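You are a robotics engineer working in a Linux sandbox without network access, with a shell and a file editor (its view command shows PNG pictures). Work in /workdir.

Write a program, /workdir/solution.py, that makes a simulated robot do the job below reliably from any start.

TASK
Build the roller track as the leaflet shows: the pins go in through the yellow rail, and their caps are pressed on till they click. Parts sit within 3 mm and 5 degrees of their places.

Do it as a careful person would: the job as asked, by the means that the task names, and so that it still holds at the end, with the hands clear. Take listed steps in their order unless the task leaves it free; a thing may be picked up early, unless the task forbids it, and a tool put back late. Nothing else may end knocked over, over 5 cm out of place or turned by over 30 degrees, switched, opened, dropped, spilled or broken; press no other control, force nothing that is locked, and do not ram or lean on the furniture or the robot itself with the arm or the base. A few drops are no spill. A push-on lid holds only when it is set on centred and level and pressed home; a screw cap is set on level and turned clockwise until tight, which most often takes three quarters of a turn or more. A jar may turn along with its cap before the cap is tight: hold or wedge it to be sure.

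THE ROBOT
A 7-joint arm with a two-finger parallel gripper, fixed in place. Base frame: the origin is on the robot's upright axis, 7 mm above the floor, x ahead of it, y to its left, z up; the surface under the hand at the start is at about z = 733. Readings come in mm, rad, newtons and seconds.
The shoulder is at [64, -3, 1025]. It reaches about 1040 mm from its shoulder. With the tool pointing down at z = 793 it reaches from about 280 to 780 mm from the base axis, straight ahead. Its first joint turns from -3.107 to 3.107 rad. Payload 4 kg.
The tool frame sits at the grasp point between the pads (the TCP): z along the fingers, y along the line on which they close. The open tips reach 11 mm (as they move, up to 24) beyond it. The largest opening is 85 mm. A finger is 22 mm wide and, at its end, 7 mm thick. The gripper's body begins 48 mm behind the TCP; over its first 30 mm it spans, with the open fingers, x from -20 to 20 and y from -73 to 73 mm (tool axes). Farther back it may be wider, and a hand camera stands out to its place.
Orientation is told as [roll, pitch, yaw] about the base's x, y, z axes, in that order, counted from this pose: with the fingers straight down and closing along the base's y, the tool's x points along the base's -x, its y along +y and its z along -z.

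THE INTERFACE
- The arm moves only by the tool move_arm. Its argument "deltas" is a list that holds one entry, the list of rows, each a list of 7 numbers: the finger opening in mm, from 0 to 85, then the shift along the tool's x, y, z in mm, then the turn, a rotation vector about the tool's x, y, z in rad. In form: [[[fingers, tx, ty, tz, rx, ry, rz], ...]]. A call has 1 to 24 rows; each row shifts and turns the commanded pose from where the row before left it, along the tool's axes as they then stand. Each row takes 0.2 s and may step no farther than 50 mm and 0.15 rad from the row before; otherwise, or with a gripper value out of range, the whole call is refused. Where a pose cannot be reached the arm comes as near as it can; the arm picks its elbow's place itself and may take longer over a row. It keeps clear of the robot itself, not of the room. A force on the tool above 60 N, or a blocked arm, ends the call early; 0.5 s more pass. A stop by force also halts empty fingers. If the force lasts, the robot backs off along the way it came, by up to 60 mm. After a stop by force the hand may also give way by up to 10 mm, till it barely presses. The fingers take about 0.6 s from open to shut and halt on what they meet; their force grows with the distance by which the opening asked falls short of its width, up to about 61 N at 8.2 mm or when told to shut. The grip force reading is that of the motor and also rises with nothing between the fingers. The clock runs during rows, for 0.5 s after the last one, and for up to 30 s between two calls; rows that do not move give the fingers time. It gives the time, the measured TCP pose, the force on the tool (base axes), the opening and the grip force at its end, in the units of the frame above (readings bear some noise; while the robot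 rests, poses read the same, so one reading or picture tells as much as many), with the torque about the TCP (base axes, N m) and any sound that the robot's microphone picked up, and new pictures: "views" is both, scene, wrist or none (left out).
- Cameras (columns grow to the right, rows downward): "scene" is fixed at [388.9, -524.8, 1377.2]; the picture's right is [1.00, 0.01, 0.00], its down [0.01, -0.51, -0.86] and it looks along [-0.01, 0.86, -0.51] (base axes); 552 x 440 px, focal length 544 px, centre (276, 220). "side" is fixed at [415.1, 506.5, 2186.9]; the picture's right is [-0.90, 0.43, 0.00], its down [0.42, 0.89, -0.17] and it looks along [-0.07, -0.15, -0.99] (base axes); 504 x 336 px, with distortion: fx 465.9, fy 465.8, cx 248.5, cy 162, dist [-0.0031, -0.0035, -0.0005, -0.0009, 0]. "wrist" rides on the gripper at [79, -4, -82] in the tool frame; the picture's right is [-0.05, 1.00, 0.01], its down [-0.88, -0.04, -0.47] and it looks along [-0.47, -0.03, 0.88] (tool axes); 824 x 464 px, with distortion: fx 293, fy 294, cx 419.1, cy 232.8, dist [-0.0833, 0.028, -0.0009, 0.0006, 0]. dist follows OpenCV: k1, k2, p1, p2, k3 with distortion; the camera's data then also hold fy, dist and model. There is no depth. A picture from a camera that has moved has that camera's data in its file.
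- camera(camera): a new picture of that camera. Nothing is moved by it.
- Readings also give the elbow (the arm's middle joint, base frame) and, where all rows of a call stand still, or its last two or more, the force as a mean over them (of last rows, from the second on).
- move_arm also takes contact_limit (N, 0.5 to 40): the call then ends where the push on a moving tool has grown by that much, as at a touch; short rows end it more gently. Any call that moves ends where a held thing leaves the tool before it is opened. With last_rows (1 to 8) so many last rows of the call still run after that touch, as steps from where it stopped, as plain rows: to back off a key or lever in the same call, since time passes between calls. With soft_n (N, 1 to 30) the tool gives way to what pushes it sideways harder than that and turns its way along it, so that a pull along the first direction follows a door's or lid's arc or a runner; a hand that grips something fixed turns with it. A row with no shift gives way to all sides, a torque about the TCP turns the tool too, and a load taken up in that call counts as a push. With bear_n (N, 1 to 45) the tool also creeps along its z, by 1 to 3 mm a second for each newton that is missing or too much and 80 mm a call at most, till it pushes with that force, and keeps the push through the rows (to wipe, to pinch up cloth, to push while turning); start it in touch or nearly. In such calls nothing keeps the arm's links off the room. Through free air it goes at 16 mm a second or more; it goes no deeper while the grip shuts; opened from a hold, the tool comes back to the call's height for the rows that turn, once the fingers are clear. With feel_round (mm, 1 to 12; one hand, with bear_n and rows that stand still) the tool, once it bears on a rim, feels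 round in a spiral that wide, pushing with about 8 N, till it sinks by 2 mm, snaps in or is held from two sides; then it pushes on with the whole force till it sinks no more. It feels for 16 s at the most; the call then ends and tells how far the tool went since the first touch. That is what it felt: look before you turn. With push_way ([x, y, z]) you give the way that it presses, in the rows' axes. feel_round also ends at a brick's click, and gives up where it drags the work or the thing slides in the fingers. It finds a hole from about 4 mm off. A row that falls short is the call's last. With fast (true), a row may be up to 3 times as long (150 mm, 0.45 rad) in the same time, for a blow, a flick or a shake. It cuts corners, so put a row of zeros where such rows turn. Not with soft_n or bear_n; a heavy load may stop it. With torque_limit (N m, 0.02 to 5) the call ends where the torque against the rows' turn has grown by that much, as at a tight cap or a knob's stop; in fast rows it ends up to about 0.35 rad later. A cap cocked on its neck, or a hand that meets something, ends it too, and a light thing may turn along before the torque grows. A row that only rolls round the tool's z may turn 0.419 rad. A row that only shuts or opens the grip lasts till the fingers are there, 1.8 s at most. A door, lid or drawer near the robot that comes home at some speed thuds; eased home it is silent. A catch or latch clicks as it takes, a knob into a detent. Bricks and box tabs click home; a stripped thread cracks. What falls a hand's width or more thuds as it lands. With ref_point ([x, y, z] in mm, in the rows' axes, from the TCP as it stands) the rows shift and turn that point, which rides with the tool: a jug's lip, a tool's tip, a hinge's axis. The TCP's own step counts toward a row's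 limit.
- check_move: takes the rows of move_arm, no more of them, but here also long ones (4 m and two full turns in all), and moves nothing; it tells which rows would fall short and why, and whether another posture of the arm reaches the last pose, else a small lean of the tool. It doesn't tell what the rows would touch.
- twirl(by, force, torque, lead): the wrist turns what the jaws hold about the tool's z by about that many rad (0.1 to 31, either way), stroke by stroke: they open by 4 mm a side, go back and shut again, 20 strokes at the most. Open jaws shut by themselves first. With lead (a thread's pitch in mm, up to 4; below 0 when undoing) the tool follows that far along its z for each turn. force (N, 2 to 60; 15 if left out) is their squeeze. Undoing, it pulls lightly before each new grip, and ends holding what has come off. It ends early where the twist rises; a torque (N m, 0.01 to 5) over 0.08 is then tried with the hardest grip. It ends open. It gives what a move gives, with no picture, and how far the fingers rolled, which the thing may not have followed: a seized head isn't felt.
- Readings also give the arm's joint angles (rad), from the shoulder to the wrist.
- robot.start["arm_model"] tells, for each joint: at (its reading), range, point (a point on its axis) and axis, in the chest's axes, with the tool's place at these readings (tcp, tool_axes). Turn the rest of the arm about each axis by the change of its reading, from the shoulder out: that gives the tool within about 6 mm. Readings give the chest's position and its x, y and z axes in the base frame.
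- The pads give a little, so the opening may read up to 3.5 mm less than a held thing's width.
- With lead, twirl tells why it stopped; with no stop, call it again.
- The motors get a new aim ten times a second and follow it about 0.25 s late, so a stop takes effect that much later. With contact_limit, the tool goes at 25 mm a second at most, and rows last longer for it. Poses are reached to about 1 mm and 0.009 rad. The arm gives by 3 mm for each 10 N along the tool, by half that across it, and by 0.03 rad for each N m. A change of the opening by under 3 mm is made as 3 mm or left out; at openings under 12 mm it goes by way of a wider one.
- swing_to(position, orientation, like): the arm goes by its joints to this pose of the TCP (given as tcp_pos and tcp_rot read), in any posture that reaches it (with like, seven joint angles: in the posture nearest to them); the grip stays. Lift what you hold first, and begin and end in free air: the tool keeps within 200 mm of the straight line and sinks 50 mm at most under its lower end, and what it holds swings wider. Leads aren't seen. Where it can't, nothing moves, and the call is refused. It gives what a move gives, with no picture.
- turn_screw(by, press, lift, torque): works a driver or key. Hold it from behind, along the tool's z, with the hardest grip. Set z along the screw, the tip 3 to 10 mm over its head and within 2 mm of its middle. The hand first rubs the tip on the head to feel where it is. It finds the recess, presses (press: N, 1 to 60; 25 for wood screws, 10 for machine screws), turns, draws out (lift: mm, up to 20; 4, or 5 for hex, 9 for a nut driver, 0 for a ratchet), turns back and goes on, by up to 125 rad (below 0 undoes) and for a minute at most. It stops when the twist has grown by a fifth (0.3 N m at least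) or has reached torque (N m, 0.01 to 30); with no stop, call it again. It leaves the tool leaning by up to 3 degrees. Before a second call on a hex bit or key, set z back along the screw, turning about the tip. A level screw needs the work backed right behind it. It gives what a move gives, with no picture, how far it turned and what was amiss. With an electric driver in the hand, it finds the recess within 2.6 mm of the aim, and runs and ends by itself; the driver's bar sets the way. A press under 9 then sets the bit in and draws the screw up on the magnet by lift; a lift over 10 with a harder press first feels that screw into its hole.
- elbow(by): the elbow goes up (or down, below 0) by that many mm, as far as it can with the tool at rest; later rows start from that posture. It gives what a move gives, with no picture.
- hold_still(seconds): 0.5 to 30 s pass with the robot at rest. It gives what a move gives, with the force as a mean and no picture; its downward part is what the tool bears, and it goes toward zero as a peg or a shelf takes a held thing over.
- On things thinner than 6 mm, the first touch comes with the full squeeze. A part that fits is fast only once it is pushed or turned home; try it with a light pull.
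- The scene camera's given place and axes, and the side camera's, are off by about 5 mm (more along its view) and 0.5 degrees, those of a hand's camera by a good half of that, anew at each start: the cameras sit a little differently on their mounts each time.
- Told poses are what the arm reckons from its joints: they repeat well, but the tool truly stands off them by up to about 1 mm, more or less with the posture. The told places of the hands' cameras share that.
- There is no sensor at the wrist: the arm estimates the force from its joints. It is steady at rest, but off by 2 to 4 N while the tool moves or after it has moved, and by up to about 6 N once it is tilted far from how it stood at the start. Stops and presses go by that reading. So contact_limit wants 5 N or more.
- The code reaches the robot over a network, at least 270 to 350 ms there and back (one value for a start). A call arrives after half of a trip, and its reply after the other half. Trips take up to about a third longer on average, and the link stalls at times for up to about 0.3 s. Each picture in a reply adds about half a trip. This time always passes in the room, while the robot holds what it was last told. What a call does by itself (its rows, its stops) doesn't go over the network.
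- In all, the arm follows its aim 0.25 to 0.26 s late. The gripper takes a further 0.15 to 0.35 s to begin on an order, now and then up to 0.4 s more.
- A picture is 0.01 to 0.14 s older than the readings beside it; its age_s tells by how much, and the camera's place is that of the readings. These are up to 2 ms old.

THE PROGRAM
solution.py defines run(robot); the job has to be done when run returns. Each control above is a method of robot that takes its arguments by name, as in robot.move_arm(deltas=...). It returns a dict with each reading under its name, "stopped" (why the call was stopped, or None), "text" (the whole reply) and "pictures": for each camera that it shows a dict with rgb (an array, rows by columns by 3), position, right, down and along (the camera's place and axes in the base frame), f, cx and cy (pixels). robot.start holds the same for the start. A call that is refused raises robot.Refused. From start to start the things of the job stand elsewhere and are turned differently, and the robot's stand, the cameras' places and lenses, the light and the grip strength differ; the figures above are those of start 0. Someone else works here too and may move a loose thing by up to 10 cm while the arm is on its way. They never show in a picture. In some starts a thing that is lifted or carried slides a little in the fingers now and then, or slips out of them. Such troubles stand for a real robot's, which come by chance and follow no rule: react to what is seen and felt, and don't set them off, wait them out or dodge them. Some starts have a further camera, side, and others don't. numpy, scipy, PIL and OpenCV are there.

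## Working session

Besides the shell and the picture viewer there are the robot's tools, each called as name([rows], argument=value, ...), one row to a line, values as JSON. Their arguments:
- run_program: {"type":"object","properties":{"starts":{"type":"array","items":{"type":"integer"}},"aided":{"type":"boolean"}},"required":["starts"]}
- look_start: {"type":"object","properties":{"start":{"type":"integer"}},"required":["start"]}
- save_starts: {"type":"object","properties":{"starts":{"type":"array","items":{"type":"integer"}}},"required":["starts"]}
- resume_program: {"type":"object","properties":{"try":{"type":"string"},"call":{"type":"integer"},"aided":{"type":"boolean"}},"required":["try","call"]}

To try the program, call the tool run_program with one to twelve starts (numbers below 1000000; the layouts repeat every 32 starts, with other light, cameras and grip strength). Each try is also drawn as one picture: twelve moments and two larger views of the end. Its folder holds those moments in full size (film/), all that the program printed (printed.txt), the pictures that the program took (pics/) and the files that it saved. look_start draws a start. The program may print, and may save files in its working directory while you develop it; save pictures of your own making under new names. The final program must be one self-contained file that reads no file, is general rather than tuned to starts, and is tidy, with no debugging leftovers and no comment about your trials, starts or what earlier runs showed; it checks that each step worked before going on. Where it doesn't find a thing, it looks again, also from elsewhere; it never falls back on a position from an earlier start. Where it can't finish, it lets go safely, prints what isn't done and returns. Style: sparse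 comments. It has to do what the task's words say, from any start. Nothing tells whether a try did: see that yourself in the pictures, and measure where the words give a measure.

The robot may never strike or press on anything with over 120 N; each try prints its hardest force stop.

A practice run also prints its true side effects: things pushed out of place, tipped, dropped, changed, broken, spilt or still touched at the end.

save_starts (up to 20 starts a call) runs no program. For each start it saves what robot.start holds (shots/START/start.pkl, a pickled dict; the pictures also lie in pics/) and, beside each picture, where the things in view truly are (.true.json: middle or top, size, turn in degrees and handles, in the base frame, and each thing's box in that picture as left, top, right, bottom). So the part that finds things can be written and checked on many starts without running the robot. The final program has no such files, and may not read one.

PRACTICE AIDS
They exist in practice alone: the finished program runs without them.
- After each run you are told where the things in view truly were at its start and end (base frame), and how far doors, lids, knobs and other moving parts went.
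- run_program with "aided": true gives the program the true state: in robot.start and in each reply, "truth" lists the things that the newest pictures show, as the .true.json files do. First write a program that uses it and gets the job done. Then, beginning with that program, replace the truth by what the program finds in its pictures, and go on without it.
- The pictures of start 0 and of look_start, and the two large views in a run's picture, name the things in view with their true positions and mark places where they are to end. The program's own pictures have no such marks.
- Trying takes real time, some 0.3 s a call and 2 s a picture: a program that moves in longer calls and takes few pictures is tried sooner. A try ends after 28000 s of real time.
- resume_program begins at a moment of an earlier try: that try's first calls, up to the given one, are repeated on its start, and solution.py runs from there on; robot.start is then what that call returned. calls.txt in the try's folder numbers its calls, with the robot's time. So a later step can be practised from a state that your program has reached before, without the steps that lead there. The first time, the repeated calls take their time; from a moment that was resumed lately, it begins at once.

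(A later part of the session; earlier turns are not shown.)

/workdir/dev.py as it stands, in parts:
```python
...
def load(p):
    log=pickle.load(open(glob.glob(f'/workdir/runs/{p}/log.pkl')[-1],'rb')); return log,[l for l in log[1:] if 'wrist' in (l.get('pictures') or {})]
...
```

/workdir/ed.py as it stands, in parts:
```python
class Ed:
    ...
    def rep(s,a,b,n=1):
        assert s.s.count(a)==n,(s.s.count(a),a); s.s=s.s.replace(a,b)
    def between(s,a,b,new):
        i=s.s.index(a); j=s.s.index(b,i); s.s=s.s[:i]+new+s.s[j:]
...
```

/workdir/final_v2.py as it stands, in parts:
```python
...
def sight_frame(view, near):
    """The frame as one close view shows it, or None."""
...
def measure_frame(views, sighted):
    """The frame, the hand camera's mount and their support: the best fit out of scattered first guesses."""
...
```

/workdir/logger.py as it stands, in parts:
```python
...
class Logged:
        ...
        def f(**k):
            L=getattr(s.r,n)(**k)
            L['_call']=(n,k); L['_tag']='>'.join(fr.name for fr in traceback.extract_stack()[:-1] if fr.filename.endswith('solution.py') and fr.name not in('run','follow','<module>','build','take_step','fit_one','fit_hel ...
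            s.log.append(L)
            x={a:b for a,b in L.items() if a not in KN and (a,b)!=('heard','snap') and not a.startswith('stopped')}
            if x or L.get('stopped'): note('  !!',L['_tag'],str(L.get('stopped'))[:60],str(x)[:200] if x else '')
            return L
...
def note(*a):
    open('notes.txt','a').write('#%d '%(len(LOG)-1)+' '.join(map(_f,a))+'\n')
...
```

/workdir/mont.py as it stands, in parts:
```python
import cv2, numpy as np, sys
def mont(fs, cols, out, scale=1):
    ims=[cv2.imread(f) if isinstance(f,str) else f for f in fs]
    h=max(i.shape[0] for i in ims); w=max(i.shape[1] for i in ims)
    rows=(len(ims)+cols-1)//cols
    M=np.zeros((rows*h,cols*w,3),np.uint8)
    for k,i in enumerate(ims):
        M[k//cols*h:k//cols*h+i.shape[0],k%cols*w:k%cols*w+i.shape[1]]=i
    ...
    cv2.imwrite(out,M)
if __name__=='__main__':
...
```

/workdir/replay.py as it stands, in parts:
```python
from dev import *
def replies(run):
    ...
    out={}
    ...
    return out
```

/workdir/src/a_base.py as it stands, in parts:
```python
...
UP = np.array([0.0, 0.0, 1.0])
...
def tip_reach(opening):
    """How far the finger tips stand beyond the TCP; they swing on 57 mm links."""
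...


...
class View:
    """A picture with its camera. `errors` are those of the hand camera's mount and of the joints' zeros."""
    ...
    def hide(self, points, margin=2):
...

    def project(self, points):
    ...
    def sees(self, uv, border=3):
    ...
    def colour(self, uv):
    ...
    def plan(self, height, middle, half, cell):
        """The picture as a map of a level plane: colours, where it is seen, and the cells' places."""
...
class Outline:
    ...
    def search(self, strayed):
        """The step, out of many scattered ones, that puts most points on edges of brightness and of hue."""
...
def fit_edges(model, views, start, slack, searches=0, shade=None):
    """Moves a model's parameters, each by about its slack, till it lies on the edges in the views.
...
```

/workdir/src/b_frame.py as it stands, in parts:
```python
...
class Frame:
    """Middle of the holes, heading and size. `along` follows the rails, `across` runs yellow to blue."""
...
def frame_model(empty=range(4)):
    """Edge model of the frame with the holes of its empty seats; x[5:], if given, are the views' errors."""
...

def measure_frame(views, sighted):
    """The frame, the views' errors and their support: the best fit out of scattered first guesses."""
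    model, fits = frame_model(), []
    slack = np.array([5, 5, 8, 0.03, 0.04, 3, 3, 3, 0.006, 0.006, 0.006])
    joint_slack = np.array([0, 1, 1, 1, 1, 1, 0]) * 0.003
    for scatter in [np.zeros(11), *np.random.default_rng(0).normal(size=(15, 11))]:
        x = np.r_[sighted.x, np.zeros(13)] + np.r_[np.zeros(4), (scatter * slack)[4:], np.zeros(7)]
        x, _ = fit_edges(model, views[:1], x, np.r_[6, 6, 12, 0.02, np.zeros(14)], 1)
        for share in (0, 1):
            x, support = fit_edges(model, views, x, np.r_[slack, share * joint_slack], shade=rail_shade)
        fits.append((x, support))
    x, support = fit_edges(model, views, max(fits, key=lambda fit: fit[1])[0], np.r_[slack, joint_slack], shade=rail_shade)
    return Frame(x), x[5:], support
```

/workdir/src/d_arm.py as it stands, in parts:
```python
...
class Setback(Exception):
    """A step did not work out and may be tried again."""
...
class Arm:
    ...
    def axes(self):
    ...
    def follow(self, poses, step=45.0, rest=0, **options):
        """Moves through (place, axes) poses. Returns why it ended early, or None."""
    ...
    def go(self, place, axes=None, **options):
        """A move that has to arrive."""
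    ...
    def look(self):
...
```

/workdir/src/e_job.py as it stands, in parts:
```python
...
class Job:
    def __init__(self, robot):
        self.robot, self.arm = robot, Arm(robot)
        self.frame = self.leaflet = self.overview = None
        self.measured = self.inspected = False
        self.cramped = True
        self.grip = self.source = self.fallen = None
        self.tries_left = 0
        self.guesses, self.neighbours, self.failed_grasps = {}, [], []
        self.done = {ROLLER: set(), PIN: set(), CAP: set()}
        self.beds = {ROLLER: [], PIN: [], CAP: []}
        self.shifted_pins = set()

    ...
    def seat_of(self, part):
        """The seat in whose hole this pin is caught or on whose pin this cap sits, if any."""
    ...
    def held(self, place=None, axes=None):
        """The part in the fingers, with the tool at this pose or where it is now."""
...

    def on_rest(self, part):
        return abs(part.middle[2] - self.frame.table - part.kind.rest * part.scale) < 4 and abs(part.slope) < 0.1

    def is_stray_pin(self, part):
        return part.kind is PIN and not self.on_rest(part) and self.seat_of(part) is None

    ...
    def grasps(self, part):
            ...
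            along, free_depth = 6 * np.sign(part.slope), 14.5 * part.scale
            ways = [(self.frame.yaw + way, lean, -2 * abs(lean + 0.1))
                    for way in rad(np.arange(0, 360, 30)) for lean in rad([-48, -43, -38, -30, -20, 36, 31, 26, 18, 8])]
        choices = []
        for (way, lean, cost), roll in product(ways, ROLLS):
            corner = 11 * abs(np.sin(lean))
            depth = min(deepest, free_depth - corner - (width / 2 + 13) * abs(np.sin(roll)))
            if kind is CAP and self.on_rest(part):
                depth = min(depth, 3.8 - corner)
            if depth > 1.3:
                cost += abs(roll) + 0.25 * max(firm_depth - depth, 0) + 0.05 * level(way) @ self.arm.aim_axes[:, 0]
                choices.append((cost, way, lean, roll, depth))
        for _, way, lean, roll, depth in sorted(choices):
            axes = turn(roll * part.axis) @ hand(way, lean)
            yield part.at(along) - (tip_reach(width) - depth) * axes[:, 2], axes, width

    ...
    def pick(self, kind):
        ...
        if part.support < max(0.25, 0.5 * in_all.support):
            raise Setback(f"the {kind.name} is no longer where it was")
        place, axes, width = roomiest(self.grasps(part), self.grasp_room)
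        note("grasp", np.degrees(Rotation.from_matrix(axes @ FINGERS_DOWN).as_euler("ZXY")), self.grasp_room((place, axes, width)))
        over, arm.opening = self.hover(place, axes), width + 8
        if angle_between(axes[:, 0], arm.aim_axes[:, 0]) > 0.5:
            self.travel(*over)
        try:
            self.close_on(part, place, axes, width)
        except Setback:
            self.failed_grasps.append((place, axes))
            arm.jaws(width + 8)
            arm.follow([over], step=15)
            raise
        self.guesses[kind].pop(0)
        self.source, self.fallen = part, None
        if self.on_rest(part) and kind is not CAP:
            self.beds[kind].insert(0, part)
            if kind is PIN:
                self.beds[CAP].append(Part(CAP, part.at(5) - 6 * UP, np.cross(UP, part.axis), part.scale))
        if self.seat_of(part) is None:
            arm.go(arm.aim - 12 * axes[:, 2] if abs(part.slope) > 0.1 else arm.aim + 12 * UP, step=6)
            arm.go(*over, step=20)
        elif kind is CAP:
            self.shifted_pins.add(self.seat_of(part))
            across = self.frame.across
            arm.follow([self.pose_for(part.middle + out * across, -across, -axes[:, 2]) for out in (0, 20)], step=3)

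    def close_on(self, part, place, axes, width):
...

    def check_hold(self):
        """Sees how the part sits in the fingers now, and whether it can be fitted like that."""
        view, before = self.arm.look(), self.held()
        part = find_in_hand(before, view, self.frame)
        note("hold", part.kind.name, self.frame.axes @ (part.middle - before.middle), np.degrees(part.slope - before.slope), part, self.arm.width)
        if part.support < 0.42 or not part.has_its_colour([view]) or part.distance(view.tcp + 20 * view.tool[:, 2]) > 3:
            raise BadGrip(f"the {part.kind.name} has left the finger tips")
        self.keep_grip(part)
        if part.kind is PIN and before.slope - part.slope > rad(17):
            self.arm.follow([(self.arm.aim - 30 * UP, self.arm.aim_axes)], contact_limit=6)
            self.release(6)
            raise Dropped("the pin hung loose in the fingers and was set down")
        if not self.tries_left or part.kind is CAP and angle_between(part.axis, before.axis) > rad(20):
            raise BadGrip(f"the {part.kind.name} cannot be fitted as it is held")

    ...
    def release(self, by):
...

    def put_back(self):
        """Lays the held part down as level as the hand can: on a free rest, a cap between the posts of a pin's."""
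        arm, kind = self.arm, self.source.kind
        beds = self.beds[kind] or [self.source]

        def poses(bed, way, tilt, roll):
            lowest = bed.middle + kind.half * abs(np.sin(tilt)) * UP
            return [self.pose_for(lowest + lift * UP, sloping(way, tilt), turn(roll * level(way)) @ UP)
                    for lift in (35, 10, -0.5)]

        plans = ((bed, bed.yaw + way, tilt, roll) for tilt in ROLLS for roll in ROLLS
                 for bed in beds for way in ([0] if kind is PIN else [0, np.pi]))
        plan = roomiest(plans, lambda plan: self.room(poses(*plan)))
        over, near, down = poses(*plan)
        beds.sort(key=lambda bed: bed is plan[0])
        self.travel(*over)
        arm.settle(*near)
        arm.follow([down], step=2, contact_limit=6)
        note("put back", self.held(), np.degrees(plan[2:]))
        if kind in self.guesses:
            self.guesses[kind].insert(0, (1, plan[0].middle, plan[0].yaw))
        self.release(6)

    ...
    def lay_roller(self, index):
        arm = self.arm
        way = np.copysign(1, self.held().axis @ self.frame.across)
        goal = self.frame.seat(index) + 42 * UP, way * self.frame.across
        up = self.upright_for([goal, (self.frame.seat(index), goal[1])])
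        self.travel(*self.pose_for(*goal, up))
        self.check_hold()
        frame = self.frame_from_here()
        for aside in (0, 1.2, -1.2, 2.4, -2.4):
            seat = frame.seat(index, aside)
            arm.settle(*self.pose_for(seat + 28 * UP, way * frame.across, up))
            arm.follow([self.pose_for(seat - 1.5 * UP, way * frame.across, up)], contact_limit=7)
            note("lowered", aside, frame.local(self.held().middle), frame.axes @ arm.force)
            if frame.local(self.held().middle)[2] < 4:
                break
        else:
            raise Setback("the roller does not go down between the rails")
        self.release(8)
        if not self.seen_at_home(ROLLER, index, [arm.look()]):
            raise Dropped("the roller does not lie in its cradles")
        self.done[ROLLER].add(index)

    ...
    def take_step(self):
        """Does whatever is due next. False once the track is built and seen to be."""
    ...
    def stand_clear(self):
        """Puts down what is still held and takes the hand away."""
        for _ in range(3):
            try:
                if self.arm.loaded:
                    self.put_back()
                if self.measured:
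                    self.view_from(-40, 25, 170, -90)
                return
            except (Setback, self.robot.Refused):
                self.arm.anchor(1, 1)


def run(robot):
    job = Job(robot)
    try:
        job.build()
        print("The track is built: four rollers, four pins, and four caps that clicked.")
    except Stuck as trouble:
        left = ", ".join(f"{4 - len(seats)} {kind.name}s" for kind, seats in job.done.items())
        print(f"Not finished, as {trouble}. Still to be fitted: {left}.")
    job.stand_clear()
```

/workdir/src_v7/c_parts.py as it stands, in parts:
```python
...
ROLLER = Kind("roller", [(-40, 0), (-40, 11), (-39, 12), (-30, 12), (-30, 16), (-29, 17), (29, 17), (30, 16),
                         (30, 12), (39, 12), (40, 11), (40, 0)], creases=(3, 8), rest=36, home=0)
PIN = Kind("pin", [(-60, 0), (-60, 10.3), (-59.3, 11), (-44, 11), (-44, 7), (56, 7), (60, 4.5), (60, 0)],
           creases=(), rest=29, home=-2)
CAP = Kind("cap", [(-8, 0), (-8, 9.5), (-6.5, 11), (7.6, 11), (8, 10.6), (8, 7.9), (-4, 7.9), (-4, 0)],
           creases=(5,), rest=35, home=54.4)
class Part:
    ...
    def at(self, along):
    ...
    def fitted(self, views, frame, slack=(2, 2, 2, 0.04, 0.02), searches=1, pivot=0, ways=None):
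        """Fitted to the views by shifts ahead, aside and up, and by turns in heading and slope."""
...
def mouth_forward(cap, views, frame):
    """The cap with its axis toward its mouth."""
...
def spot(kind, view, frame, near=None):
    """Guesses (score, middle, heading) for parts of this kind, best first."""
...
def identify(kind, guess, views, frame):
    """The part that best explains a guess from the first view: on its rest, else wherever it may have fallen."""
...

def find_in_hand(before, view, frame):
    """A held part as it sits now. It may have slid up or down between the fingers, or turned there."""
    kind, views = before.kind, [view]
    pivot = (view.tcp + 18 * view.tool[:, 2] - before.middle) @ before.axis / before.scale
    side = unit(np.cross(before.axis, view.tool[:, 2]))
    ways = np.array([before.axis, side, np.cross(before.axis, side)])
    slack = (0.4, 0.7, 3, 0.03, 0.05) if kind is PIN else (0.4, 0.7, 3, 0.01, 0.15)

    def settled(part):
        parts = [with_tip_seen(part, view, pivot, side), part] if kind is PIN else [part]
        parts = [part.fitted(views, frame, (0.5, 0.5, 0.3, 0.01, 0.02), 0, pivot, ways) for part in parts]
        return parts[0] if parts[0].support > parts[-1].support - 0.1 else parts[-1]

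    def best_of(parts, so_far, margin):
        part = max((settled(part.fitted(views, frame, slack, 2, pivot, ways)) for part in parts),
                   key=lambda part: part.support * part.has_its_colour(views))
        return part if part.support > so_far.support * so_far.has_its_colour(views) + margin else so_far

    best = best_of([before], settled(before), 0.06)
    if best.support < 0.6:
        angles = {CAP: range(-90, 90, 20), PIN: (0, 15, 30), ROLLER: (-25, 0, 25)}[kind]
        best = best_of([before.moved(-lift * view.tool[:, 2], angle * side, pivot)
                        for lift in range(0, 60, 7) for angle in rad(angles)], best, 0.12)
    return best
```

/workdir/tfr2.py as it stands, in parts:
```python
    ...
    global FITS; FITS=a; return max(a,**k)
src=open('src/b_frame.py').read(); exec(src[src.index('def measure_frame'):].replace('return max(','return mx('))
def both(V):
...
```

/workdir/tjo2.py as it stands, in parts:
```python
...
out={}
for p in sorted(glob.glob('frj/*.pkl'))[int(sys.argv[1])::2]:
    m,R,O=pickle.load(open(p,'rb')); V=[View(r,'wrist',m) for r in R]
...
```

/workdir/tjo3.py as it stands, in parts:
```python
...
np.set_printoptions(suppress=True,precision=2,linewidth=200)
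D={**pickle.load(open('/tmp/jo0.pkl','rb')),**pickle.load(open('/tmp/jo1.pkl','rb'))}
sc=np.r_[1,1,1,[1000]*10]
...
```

```bash
cd /workdir && cat > tjo4.py <<'EOF'
from dev import *
SL=np.array((5,5,8,.03,.04,3,3,3,.006,.006,.006))
D={**pickle.load(open('/tmp/jo0.pkl','rb')),**pickle.load(open('/tmp/jo1.pkl','rb'))}
out=[]
for p in sorted(glob.glob('frj/*.pkl'))[int(sys.argv[1])::2]:
    s=int(p[4:-4]); m,R,O=pickle.load(open(p,'rb'))
    if len(O)!=36 and s!=1015: continue
    V=[View(r,'wrist',m) for r in R]; y=D[s]['old'][0]
    for _ in range(2): y,s2=fit_edges(frame_model(),V,y,np.r_[SL,np.array([0,1,2,1,3,2,0])*.001],shade=rail_shade)
    D[s]['tight']=(y,s2)
    for k,kind in ((0,ROLLER),(3,ROLLER),(4,PIN),(7,PIN),(8,CAP),(11,CAP)) if s!=1015 else ((4,ROLLER),(5,ROLLER),(2,PIN),(3,PIN),(0,CAP),(1,CAP)):
        x=D[s]['new'][0]; fr=Frame(x); V=[View(r,'wrist',m,x[5:]) for r in O[3*k:3*k+3]]
        mid=(V[1].tcp+V[2].tcp)/2+V[1].tool[:,2]*90
        G=spot(kind,V[0],fr,mid)[:4]
        if not G: continue
        g=min(G,key=lambda g:np.linalg.norm(g[1]-mid)-100*g[0])
        part=identify(kind,g,V,fr)
        if part.support<.6: continue
        row=[s,k]
        for c in('old','new','tight'):
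            x=D[s][c][0]; f=Frame(x); V=[View(r,'wrist',m,x[5:]) for r in O[3*k:3*k+3]]
            q=part.fitted(V,f,(3,3,3,.04,.03),2)
            row+=[q.support,q.middle[2]-f.table-kind.rest*f.scale,np.degrees(q.slope)]
        out.append(row+[[ROLLER,PIN,CAP].index(kind),s2])
np.save(f'/tmp/jp{sys.argv[1]}.npy',out)
EOF
export OMP_NUM_THREADS=1 OPENBLAS_NUM_THREADS=1; (python3 tjo4.py 0 & python3 tjo4.py 1; wait) 2>&1 | tail
cat > tjo5.py <<'EOF'
import numpy as np
np.set_printoptions(suppress=True,precision=2,linewidth=200)
A=np.vstack([np.load(f'/tmp/jp{k}.npy') for k in(0,1)])
for kind in range(3):
    B=A[A[:,-2]==kind]; B=B[abs(B[:,6])<8]; print(kind,len(B))
    for i,c in enumerate(('old','new','tight')):
        print('  ',c,'sup',np.percentile(B[:,2+3*i],[0,5,50]),'z',np.percentile(B[:,3+3*i],[0,5,50,95,100]),B[:,3+3*i].std().round(2),'slope',B[:,4+3*i].std().round(2))
print(A[A[:,0]==1015]); print(np.percentile(A[:,-1],[0,5,50]))
EOF
python3 tjo5.py
```

```text
0 106
   old sup [0.6  0.64 0.8 ] z [-2.01 -0.85 -0.21  0.39  0.64] 0.46 slope 0.45
   new sup [0.65 0.7  0.8 ] z [-1.64 -1.07 -0.24  0.44  0.67] 0.49 slope 0.49
   tight sup [0.65 0.7  0.8 ] z [-1.8  -1.06 -0.28  0.41  0.71] 0.46 slope 0.48
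1 104
   old sup [0.57 0.62 0.76] z [-7.8  -1.55 -0.5   0.62  1.22] 1.18 slope 0.9
   new sup [0.6  0.65 0.76] z [-7.75 -1.4  -0.47  0.6   1.37] 1.18 slope 0.92
   tight sup [0.62 0.65 0.76] z [-7.76 -1.34 -0.56  0.57  1.18] 1.17 slope 0.91
2 103
   old sup [0.57 0.62 0.76] z [-3.42 -2.48 -0.54  0.88  2.46] 1.08 slope 1.03
   new sup [0.6  0.64 0.76] z [-3.66 -2.46 -0.44  0.96  2.33] 1.1 slope 1.06
   tight sup [0.61 0.64 0.77] z [-3.74 -2.43 -0.47  1.04  2.41] 1.11 slope 1.02
[[1015.      4.      0.6    -0.69    0.28    0.75   -0.33   -0.6     0.75   -0.42   -0.59    0.      0.93]
 [1015.      5.      0.61   -0.67    0.25    0.75   -0.35    0.46    0.74   -0.4     0.47    0.      0.93]
 [1015.      2.      0.59    0.89   -1.21    0.68    0.59    0.16    0.67    0.46    0.21    1.      0.93]
 [1015.      3.      0.64   -1.34   -0.41    0.69   -1.15   -0.19    0.69   -1.2    -0.29    1.      0.93]
 [1015.      0.      0.65   -0.25    0.55    0.82   -0.44    1.7     0.82   -0.49    1.65    2.      0.93]
 [1015.      1.      0.57   -0.38    1.19    0.76   -0.69    1.19    0.76   -0.71    1.18    2.      0.93]]
[0.86 0.88 0.93]
```

```bash
cd /workdir; python3 - <<'EOF'
import re,glob,numpy as np
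np.set_printoptions(suppress=True,precision=2,linewidth=200)
out=[];G=[]
for p in sorted(glob.glob('/workdir/runs/0[34][0-9]_*/notes.txt')):
    if int(p.split('/')[-2][:3])<35: continue
    T=open(p).read(); f=[float(x) for x in re.search(r'frame \[(.*?)\]',T).group(1).split()]
    for m in re.finditer(r'pick cap <(.*?),(.*?),(.*?) y(\S+) s(\S+) @([\d.]+).*\n.*grasp.*\n((?:.*\n){0,3}?).*grip (\S+) (\S+) (\S+) \[(.*?)\] \[(.*?)\]',T):
        out.append([int(p.split('start')[1].split('/')[0]),float(m[3])-(f[2]-11*f[4]),float(m[5]),float(m[6]),'met' in m[7],float(m[8])-float(m[9]),*map(float,m[11].split()),*map(float,m[12].split())])
A=np.array(out); print(len(A)); print(np.percentile(A,[0,1,5,50,95,99,100],axis=0)); print(A[:,4].sum()); print(A[np.argsort(A[:,1])[:8]])
EOF
```

```text
245
[[ 160.    -24.02   -6.      0.55    0.     -0.83   -1.     -1.     -0.96   -3.3    -3.2    -2.  ]
 [ 160.     -8.43   -3.      0.56    0.     -0.71   -0.91   -0.82   -0.93   -2.78   -2.56   -1.9 ]
 [ 165.     -2.72   -1.      0.64    0.     -0.38   -0.53   -0.62   -0.76   -1.6    -1.8    -1.2 ]
 [ 280.     -0.64    0.      0.79    0.     -0.1     0.01   -0.04   -0.16    0.16   -0.18    0.76]
 [1004.      1.03    2.      0.9     0.      0.17    0.65    0.53    0.37    2.18    1.7     2.78]
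 [1007.      2.42    2.56    0.92    0.      0.28    0.94    0.75    0.52    2.7     2.46    3.46]
 [1007.      9.84   22.      0.94    0.      1.33    1.1     0.9     0.61    3.3     3.4     3.7 ]]
0.0
[[ 183.    -24.02   -0.      0.91    0.     -0.54   -0.04    0.37   -0.02   -3.3    -0.32   -0.35]
 [ 200.    -12.9     0.      0.91    0.     -0.83   -0.04    0.11    0.18   -0.87    0.71   -0.03]
 [ 312.    -11.66    0.      0.88    0.     -0.78   -0.36   -0.38   -0.18    1.1    -1.4     3.4 ]
 [1000.     -4.31    2.      0.77    0.      1.33    0.03    0.01   -0.53    0.39    0.01   -0.85]
 [1000.     -3.51   -0.      0.74    0.      0.13    0.1    -0.49   -0.5    -0.57   -0.57   -0.5 ]
 [ 200.     -3.5     2.      0.69    0.      0.17    0.04    0.15    0.13   -0.08    1.5     0.76]
 [1000.     -3.41    1.      0.73    0.     -0.67   -0.37   -0.26   -0.67   -0.82    0.19    0.17]
 [ 200.     -3.4     2.      0.69    0.      0.17    0.35    0.23   -0.64   -0.17    0.51    1.3 ]]
```

```bash
cd /workdir && cat t1015.py | head -30; ls runs/044_start1015/pics | grep png | tail -22 | tr '\n' ' '
```

```text
from tfr import *
log,RR=load('042_start375'); V=[View(r) for r in RR[:7]]; f,m,s=measure_frame(V,sight_frame(V[0],V[0].tcp))
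R=pickle.load(open('frs/1015.pkl','rb')); rng=np.random.default_rng(0)
ims=[]
for r in R:
    v=View(r); best=None,0
    for k in range(25):
        x=np.r_[f.x,np.array([0,-2,3,0,0,-.005])+rng.normal(size=6)*SL[5:]*.6]
        x,s=fit_edges(frame_model(),[v],x,np.r_[np.zeros(5),SL[5:]],1)
        for _ in range(6): x,s=fit_edges(frame_model(),[v],x,np.r_[np.zeros(5),SL[5:]*2])
        if s>best[1]: best=x,s
    x,s=best; print(x[5:8],x[8:]*1000,round(s,2))
    ims.append(np.uint8(np.dstack([rail_shade(v.rgb)*25]*3))[100:380,180:640])
mont(ims,3,'v/a.png',.8)
V=[View(r) for r in R]
x=np.r_[f.x,0,-2,3,0,0,-.005]
for _ in range(8): x,s=fit_edges(frame_model(),V,x,SL); print(x[:8],x[8:]*1000,s)
320_wrist.png 329_wrist.png 336_wrist.png 338_wrist.png 340_wrist.png 342_wrist.png 344_wrist.png 347_wrist.png 356_wrist.png 367_wrist.png 371_wrist.png 376_wrist.png 380_wrist.png 385_wrist.png 389_wrist.png 393_wrist.png 398_wrist.png 402_wrist.png 406_wrist.png 410_wrist.png 415_wrist.png 419_wrist.png 
```

```bash
cd /workdir && cat > t1015b.py <<'EOF'
import glob,pickle,json,os,cv2,numpy as np
from mont import mont
exec(open('final_v2.py').read())
exec(open('replay.py').read().replace('from dev import *',''))
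np.set_printoptions(suppress=True,precision=2,linewidth=200)
R=replies('044_start1015'); ks=sorted(R); print(ks[-45:])
V=[View(R[k]) for k in ks[1:8]]; f,m,s=measure_frame(V,sight_frame(V[0],V[0].tcp))
for k in ks[-45:-15]: print(k,np.round(R[k]['tcp_pos']),end='; ')
pickle.dump((f.x,m),open('/tmp/f1015.pkl','wb'))
EOF
python3 t1015b.py
```

```text
[166, 169, 172, 174, 176, 190, 201, 223, 225, 227, 230, 241, 249, 272, 274, 276, 278, 288, 297, 304, 306, 308, 311, 320, 329, 336, 338, 340, 342, 344, 347, 356, 367, 371, 376, 380, 385, 389, 393, 398, 402, 406, 410, 415, 419]
166 [474. 449. 868.]; 169 [166. 689. 902.]; 172 [146. 620. 871.]; 174 [241. 674. 871.]; 176 [142. 715. 830.]; 190 [666. 355. 819.]; 201 [623. 427. 832.]; 223 [198. 708. 900.]; 225 [180. 640. 870.]; 227 [277. 695. 869.]; 230 [179. 734. 828.]; 241 [630. 316. 819.]; 249 [586. 385. 831.]; 272 [232. 726. 897.]; 274 [216. 658. 869.]; 276 [312. 714. 868.]; 278 [230. 753. 828.]; 288 [592. 276. 817.]; 297 [550. 344. 831.]; 304 [266. 745. 893.]; 306 [252. 679. 865.]; 308 [347. 735. 866.]; 311 [265. 772. 827.]; 320 [585. 268. 821.]; 329 [513. 303. 832.]; 336 [510. 416. 869.]; 338 [473. 449. 868.]; 340 [398. 511. 872.]; 342 [372. 576. 850.]; 344 [332. 485. 850.]; 
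```

```bash
cd /workdir && cat >> t1015b.py <<'EOF'
print()
V=[View(R[k],mount=m) for k in (340,342,344,347)]
G=sorted(spot(CAP,V[0],f,np.array([349,533,772.]))[:4],key=lambda g:np.linalg.norm(g[1][:2]-(349,533)))
p=identify(CAP,G[0],V[:3],f); sh=lambda p:print(p.middle,np.degrees([p.yaw,p.slope]),p.support,p.middle[2]-f.table-35*f.scale)
sh(p); p=mouth_forward(p,V[:3],f); sh(p); p=mouth_forward(p,V,f); sh(p)
ims=[]
for v in V+[View(R[356],mount=m),View(R[367],mount=m)]:
    c=v.project(p.middle) if len(ims)<4 else np.array([420,300.])
    h=60 if len(ims)<4 else 150
    ims.append(cv2.resize(cv2.getRectSubPix(np.uint8(v.rgb[...,::-1].clip(0,255)),(2*h,2*h),tuple(map(float,c))),(360,360),interpolation=cv2.INTER_CUBIC))
mont(ims,3,'v/a.png',1)
EOF
python3 t1015b.py | tail -3
```

```text
[348.49 528.93 771.08] [-23.83   0.02] 0.6955577 -1.2305498686051806
[349.1  528.65 771.12] [156.06  -0.11] 0.62550515 -1.19436777289377
[349.24 528.55 771.05] [156.15  -0.  ] 0.65966725 -1.2674345279837098
```

View /workdir/v/a.png

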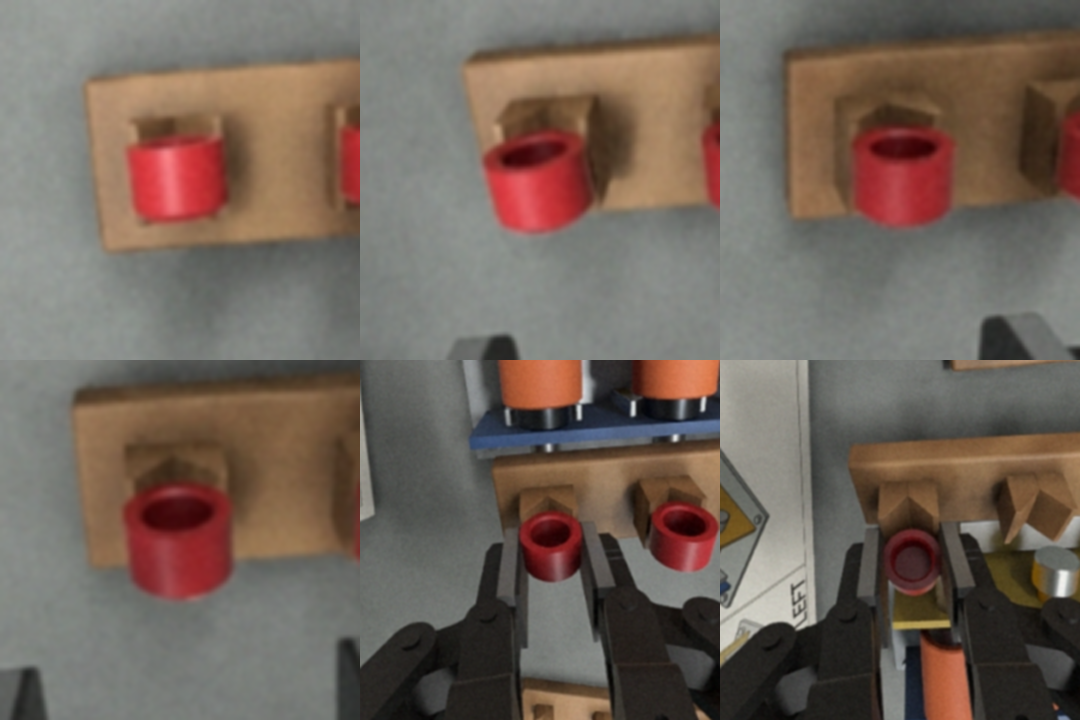

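```bash
cd /workdir && ls shots | wc -l; ls shots | sort -n | tr '\n' ' ' | cut -c1-400; python3 - <<'EOF'
import glob,json,numpy as np
np.set_printoptions(suppress=True,precision=2,linewidth=200)
rows=[]
for d in sorted(glob.glob('/workdir/shots/*')):
    T={}
    for f in glob.glob(d+'/pics/*.true.json')+glob.glob(d+'/*.true.json'):
        j=json.load(open(f)); j=j if isinstance(j,list) else next(v for v in j.values() if isinstance(v,list))
        for t in j: T[t['name']]=t
    if not rows: print({k:(t.get('centre'),t.get('size')) for k,t in T.items() if 'first' in k or not any(w in k for w in('second','third','fourth'))})
    g=lambda w:[t for k,t in T.items() if k.endswith(w)]
    if g('cap') and g('roller') and g('pin'):
        rows.append([int(d.split('/')[-1]),*[np.median([t['centre'][2] for t in g(w)]) for w in('cap','roller','pin')],max(g('pin')[0]['size'])/120])
A=np.array(rows); print(len(A),np.percentile(A[:,1]-A[:,2],[0,50,100]),np.percentile(A[:,1]-A[:,3],[0,50,100]))
EOF
```

```text
54
0 1 2 3 4 5 6 7 8 9 10 11 12 13 14 15 16 17 18 19 20 21 22 23 24 25 26 27 28 29 30 31 100 101 102 103 104 105 106 107 108 109 110 111 112 113 114 115 116 117 118 119 371 1015 
{'roller': ([244.0, 624.0, 767.0], [32.0, 32.0, 75.0]), 'axle pin': ([706.0, 218.0, 760.0], [21.0, 21.0, 112.0]), 'axle cap': ([242.0, 480.0, 766.0], [21.0, 21.0, 15.0]), 'cap board': ([222.0, 411.0, 747.0], [44.0, 188.0, 27.0]), 'leaflet': ([547.0, 533.0, 856.0], [388.0, 178.0, 245.0]), 'roller board': ([167.0, 584.0, 746.0], [93.0, 214.0, 27.0])}
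54 [-3. -1.  1.] [4. 6. 8.]
```

```bash
cd /workdir && python3 - <<'EOF'
import glob,json,numpy as np,re
np.set_printoptions(suppress=True,precision=2,linewidth=200)
rows=[]
for d in sorted(glob.glob('/workdir/shots/*')):
    T={}
    for f in glob.glob(d+'/pics/*.true.json')+glob.glob(d+'/*.true.json'):
        j=json.load(open(f)); j=j if isinstance(j,list) else next(v for v in j.values() if isinstance(v,list))
        for t in j: T[t['name']]=t
    if 'cap board' in T and 'axle cap' in T:
        b,c=T['cap board'],T['axle cap']
        rows.append([int(d.split('/')[-1]),c['centre'][2]-b['centre'][2]-b['size'][2]/2,*b['size'],*c['size'],c['centre'][2]-T['roller']['centre'][2],T['roller']['size'][2]])
A=np.array(rows); print(len(A),np.percentile(A,[0,10,50,90,100],axis=0),A.mean(0)); print(A[A[:,0]==1015])
EOF
grep -h "pick cap" runs/02[5-9]*/notes.txt runs/03[0-4]*/notes.txt | grep err | sed 's/.*err\[//;s/\].*//' | python3 -c "
import sys,numpy as np
A=np.array([l.split() for l in sys.stdin],float); print(len(A),np.percentile(A,[0,5,50,95,100],axis=0)) if len(A) else 0"; grep -n -A12 "pick cap" runs/043_start1000/notes.txt | grep -E "pick|grasp|grip|SETB|hold" | cut -c1-150
```

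```text
37 [[   0.     5.    41.   174.    26.    20.    20.    15.    -3.    74. ]
 [   4.6    5.    42.   178.    26.    20.6   20.6   15.    -3.    74.6]
 [  25.     6.    44.   189.    28.    21.    21.    15.    -1.    77. ]
 [ 117.4    6.5   47.   200.8   29.    22.    22.    16.     0.4   79. ]
 [1015.     7.    47.   203.    30.    22.    22.    16.     1.    80. ]] [ 85.78   5.78  44.3  188.86  28.    21.22  21.22  15.41  -0.86  76.92]
[[1015.    6.   43.  185.   28.   22.   22.   16.   -1.   79.]]
262 [[-1.3    -1.2    -2.5   ]
 [-0.962  -0.8095 -1.495 ]
 [ 0.065   0.05   -0.375 ]
 [ 1.095   0.81    0.8485]
 [ 1.6     1.      1.7   ]]
79:#277 pick cap <405,333,762.5 y157 s2 @0.77> 0.84
80-#277 grasp [-22.7 0.00 1.5] 0
81-#283 grip 23.20 21.87 85.00 [0.03 0.01 -0.53] [0.39 0.01 -0.85]
82-#285 SETBACK the fingers did not close on the cap
84:#294 pick cap <405,334,763.4 y157 s1 @0.73> 0.75
85-#294 grasp [-23.2 9.0 0.56] 0
86-#298 grip 21.20 21.87 85.00 [-0.37 -0.26 -0.67] [-0.82 0.19 0.17]
87-#304 hold cap [0.10 0.39 0.25] 0.97 <583,415,801.2 y318 s1 @0.83> 21.20
95:#329 pick cap <423,382,763.8 y157 s-0 @0.84> 0.92
96-#329 grasp [157.0 0.00 0.23] 0
97-#332 grip 22.00 21.87 84.60 [-0.11 0.80 -0.22] [-0.67 -0.74 0.04]
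98-#337 hold cap [-0.32 -0.50 0.21] 0.18 <546,372,801.2 y318 s0 @0.89> 22.00
106:#359 pick cap <444,427,763.3 y157 s-0 @0.74> 0.80
107-#359 grasp [-23.5 0.00 -0.15] 0
108-#362 grip 22.00 21.87 85.20 [0.10 -0.49 -0.50] [-0.57 -0.57 -0.50]
109-#368 hold cap [-0.05 0.08 0.03] 2.37 <509,332,801.1 y318 s2 @0.85> 22.00
116:#389 pick cap <463,475,763.7 y158 s0 @0.82> 0.89
117-#389 grasp [157.7 0.00 -0.07] 0
118-#392 grip 22.00 21.87 84.40 [0.55 -0.26 -0.47] [-0.57 -0.20 0.01]
119-#397 hold cap [-0.43 0.01 0.03] -0.09 <470,291,801.9 y318 s-0 @0.86> 22.00
```

```bash
cd /workdir
python3 - <<'EOF'
from ed import Ed
with Ed('b_frame.py') as e:
    i=e.s.index('def measure_frame')
    e.s=e.s[:i]+'''def measure_frame(views, sighted):
    """The frame, the views' errors and their support: the best fit out of scattered first guesses."""
    model, fits = frame_model(), []
    stiff = np.r_[5, 5, 8, 0.03, 0.04, [3] * 3, [0.006] * 3, [0] * 7]
    jointed = np.r_[stiff[:12], [0.002] * 5, 0]
    for scatter in [np.zeros(14), *np.random.default_rng(0).normal(size=(15, 14))]:
        x = np.r_[sighted.x, np.zeros(13)] + np.r_[np.zeros(4), scatter] * stiff
        x, _ = fit_edges(model, views[:1], x, np.r_[6, 6, 12, 0.02, np.zeros(14)], 1)
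        x, _ = fit_edges(model, views, x, stiff, shade=rail_shade)
        fits.append(fit_edges(model, views, x, jointed, shade=rail_shade))
    x, support = fit_edges(model, views, max(fits, key=lambda fit: fit[1])[0], jointed, shade=rail_shade)
    return Frame(x), x[5:], support
'''
with Ed('c_parts.py') as e:
    e.rep('''def find_in_hand(''','''def rest_came_along(cap, before, after):
    """Whether what lay under a cap has risen with the hand between two views."""
    before.hide(cap.middle + (CAP.radius + 1) * np.array(list(product((-1, 1), repeat=3))) @ before.tool.T)
    rgb, seen, places = before.plan(cap.middle[2] - 26, cap.middle, 34, 0.5)
    risen, stayed = before.project(places), after.project(places)
    seen &= before.sees(stayed)
    misfits = [((after.colour(uv) - rgb)[seen] ** 2).sum() for uv in (risen, stayed)]
    note("along", misfits[0] / misfits[1], misfits[1] / seen.sum(), seen.mean())
    return misfits[0] < 0.7 * misfits[1]


def find_in_hand(''')
with Ed('e_job.py') as e:
    e.between('    def on_rest(','    def is_stray_pin','''    def on_rest(self, part):
        off = part.middle[2] - self.frame.table - part.kind.rest * part.scale, part.slope
        return all(np.abs(off) < ((7, 0.3) if part.kind is CAP else (4, 0.1)))

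''')
    e.rep('depth = min(depth, 3.8 - corner)','depth = min(depth, 3.6 - corner)')
    e.rep('''            yield part.at(along) - (tip_reach(width) - depth) * axes[:, 2], axes, width''',
          '''            yield part.at(along) - (tip_reach(width) - depth) * axes[:, 2] + higher * UP, axes, width''')
    e.rep('''        for _, way, lean, roll, depth in sorted(choices):''','''        higher = 1.2 * self.posts_caught * (kind is CAP and self.on_rest(part))
        for _, way, lean, roll, depth in sorted(choices):''')
    e.rep('self.tries_left = 0\n        self.guesses, self.neigh','self.tries_left = self.posts_caught = 0\n        self.guesses, self.neigh')
    e.rep('''            self.close_on(part, place, axes, width)
        except Setback:''','''            self.close_on(part, place, axes, width)
            if self.seat_of(part) is None:
                self.lift_off(part)
        except Setback:''')
    e.rep('''            arm.go(arm.aim - 12 * axes[:, 2] if abs(part.slope) > 0.1 else arm.aim + 12 * UP, step=6)
''','')
    e.rep('''    def check_hold(self):''','''    def lift_off(self, part):
        """Raises the part a little. A cap whose post is caught with it is set down again."""
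        arm, place = self.arm, self.arm.aim
        before = arm.look() if part.kind is CAP and self.on_rest(part) else None
        arm.go(place + 12 * (-arm.aim_axes[:, 2] if abs(part.slope) > 0.1 else UP), step=6)
        if before and rest_came_along(part, before, arm.look()):
            arm.follow([(place, arm.aim_axes)], step=3)
            arm.loaded, self.posts_caught = False, self.posts_caught + 1
            raise Setback("the cap's post came up with it")

    def check_hold(self):''')
    e.rep('''            self.arm.follow([(self.arm.aim - 30 * UP, self.arm.aim_axes)], contact_limit=6)
            self.release(6)
''','''            self.set_down(30)
''')
    e.rep('''    def put_back(self):''','''    def set_down(self, at_most=150):
        """Lowers the held part where it is, till it meets something, and lets go."""
        arm, part = self.arm, self.held()
        drop = min(at_most, part.middle[2] - part.kind.radius - self.frame.table)
        arm.follow([(arm.aim - drop * UP, arm.aim_axes)], contact_limit=6)
        self.release(6)

    def put_back(self):''')
    e.rep('''        for _ in range(3):
            try:
                if self.arm.loaded:
                    self.put_back()''','''        for put_down in (self.put_back, self.put_back, self.set_down, self.set_down):
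            try:
                if self.arm.loaded:
                    put_down()''')
    e.rep('''        left = ", ".join(f"{4 - len(seats)} {kind.name}s" for kind, seats in job.done.items())
        print(f"Not finished, as {trouble}. Still to be fitted: {left}.")''','''        left = ", ".join(f"{4 - len(seats)} {kind.name}s" for kind, seats in job.done.items())
        print(f"Not finished ({trouble}). Still to be fitted: {left}.")''')
EOF
sed -n '/def pick/,/def close_on/p' src/e_job.py
```

```text
    def pick(self, kind):
        arm = self.arm
        part, views = self.find(kind)
        self.guesses[kind].insert(0, (1, part.middle, part.yaw))
        if kind is CAP:
            part = mouth_forward(part, views, self.frame)
        place, axes, width = roomiest(self.grasps(part), self.grasp_room)
        arm.opening = width + 24
        self.travel(*self.hover(place, axes))
        views.append(arm.look())
        in_all = mouth_forward(part, views, self.frame) if kind is CAP else part.fitted(views, self.frame)
        part = in_all.fitted(views[-1:], self.frame, (0.5, 0.5, 0, 0, 0), 0)
        note("pick", kind.name, in_all, part.support)
        if part.support < max(0.25, 0.5 * in_all.support):
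            raise Setback(f"the {kind.name} is no longer where it was")
        place, axes, width = roomiest(self.grasps(part), self.grasp_room)
        note("grasp", np.degrees(Rotation.from_matrix(axes @ FINGERS_DOWN).as_euler("ZXY")), self.grasp_room((place, axes, width)))
        over, arm.opening = self.hover(place, axes), width + 8
        if angle_between(axes[:, 0], arm.aim_axes[:, 0]) > 0.5:
            self.travel(*over)
        try:
            self.close_on(part, place, axes, width)
            if self.seat_of(part) is None:
                self.lift_off(part)
        except Setback:
            self.failed_grasps.append((place, axes))
            arm.jaws(width + 8)
            arm.follow([over], step=15)
            raise
        self.guesses[kind].pop(0)
        self.source, self.fallen = part, None
        if self.on_rest(part) and kind is not CAP:
            self.beds[kind].insert(0, part)
            if kind is PIN:
                self.beds[CAP].append(Part(CAP, part.at(5) - 6 * UP, np.cross(UP, part.axis), part.scale))
        if self.seat_of(part) is None:
            arm.go(*over, step=20)
        elif kind is CAP:
            self.shifted_pins.add(self.seat_of(part))
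            across = self.frame.across
            arm.follow([self.pose_for(part.middle + out * across, -across, -axes[:, 2]) for out in (0, 20)], step=3)

    def close_on(self, part, place, axes, width):
```

```bash
cd /workdir && python3 - <<'EOF'
from ed import Ed
with Ed('e_job.py') as e:
    e.rep('''            if self.seat_of(part) is None:
                self.lift_off(part)
        except Setback:''','''        except Setback:''')
    e.rep('''        self.guesses[kind].pop(0)
        self.source''','''        self.source''')
    e.rep('''        if self.seat_of(part) is None:
            arm.go(*over, step=20)''','''        if self.seat_of(part) is None:
            self.lift_off(part)
            arm.go(*over, step=20)''')
    e.rep('''for out in (0, 20)], step=3)
''','''for out in (0, 20)], step=3)
        self.guesses[kind].pop(0)
''')
    e.rep('''            arm.loaded, self.posts_caught = False, self.posts_caught + 1
''','''            self.release(8)
            self.posts_caught += 1
''')
EOF
cat > onlycaps.py <<'EOF'
def run(robot):
    job=Job(robot)
    for _ in range(3): job.take_step()
    for k in (-2.5,-1.5,-0.75,0):
        job.posts_caught=k; job.failed_grasps=[]
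        try:
            job.pick(CAP); job.put_back()
        except Setback as e: note('SETBACK',str(e))
    job.stand_clear()
EOF
python3 build.py onlycaps.py logger.py
```

```text
(no output)
```

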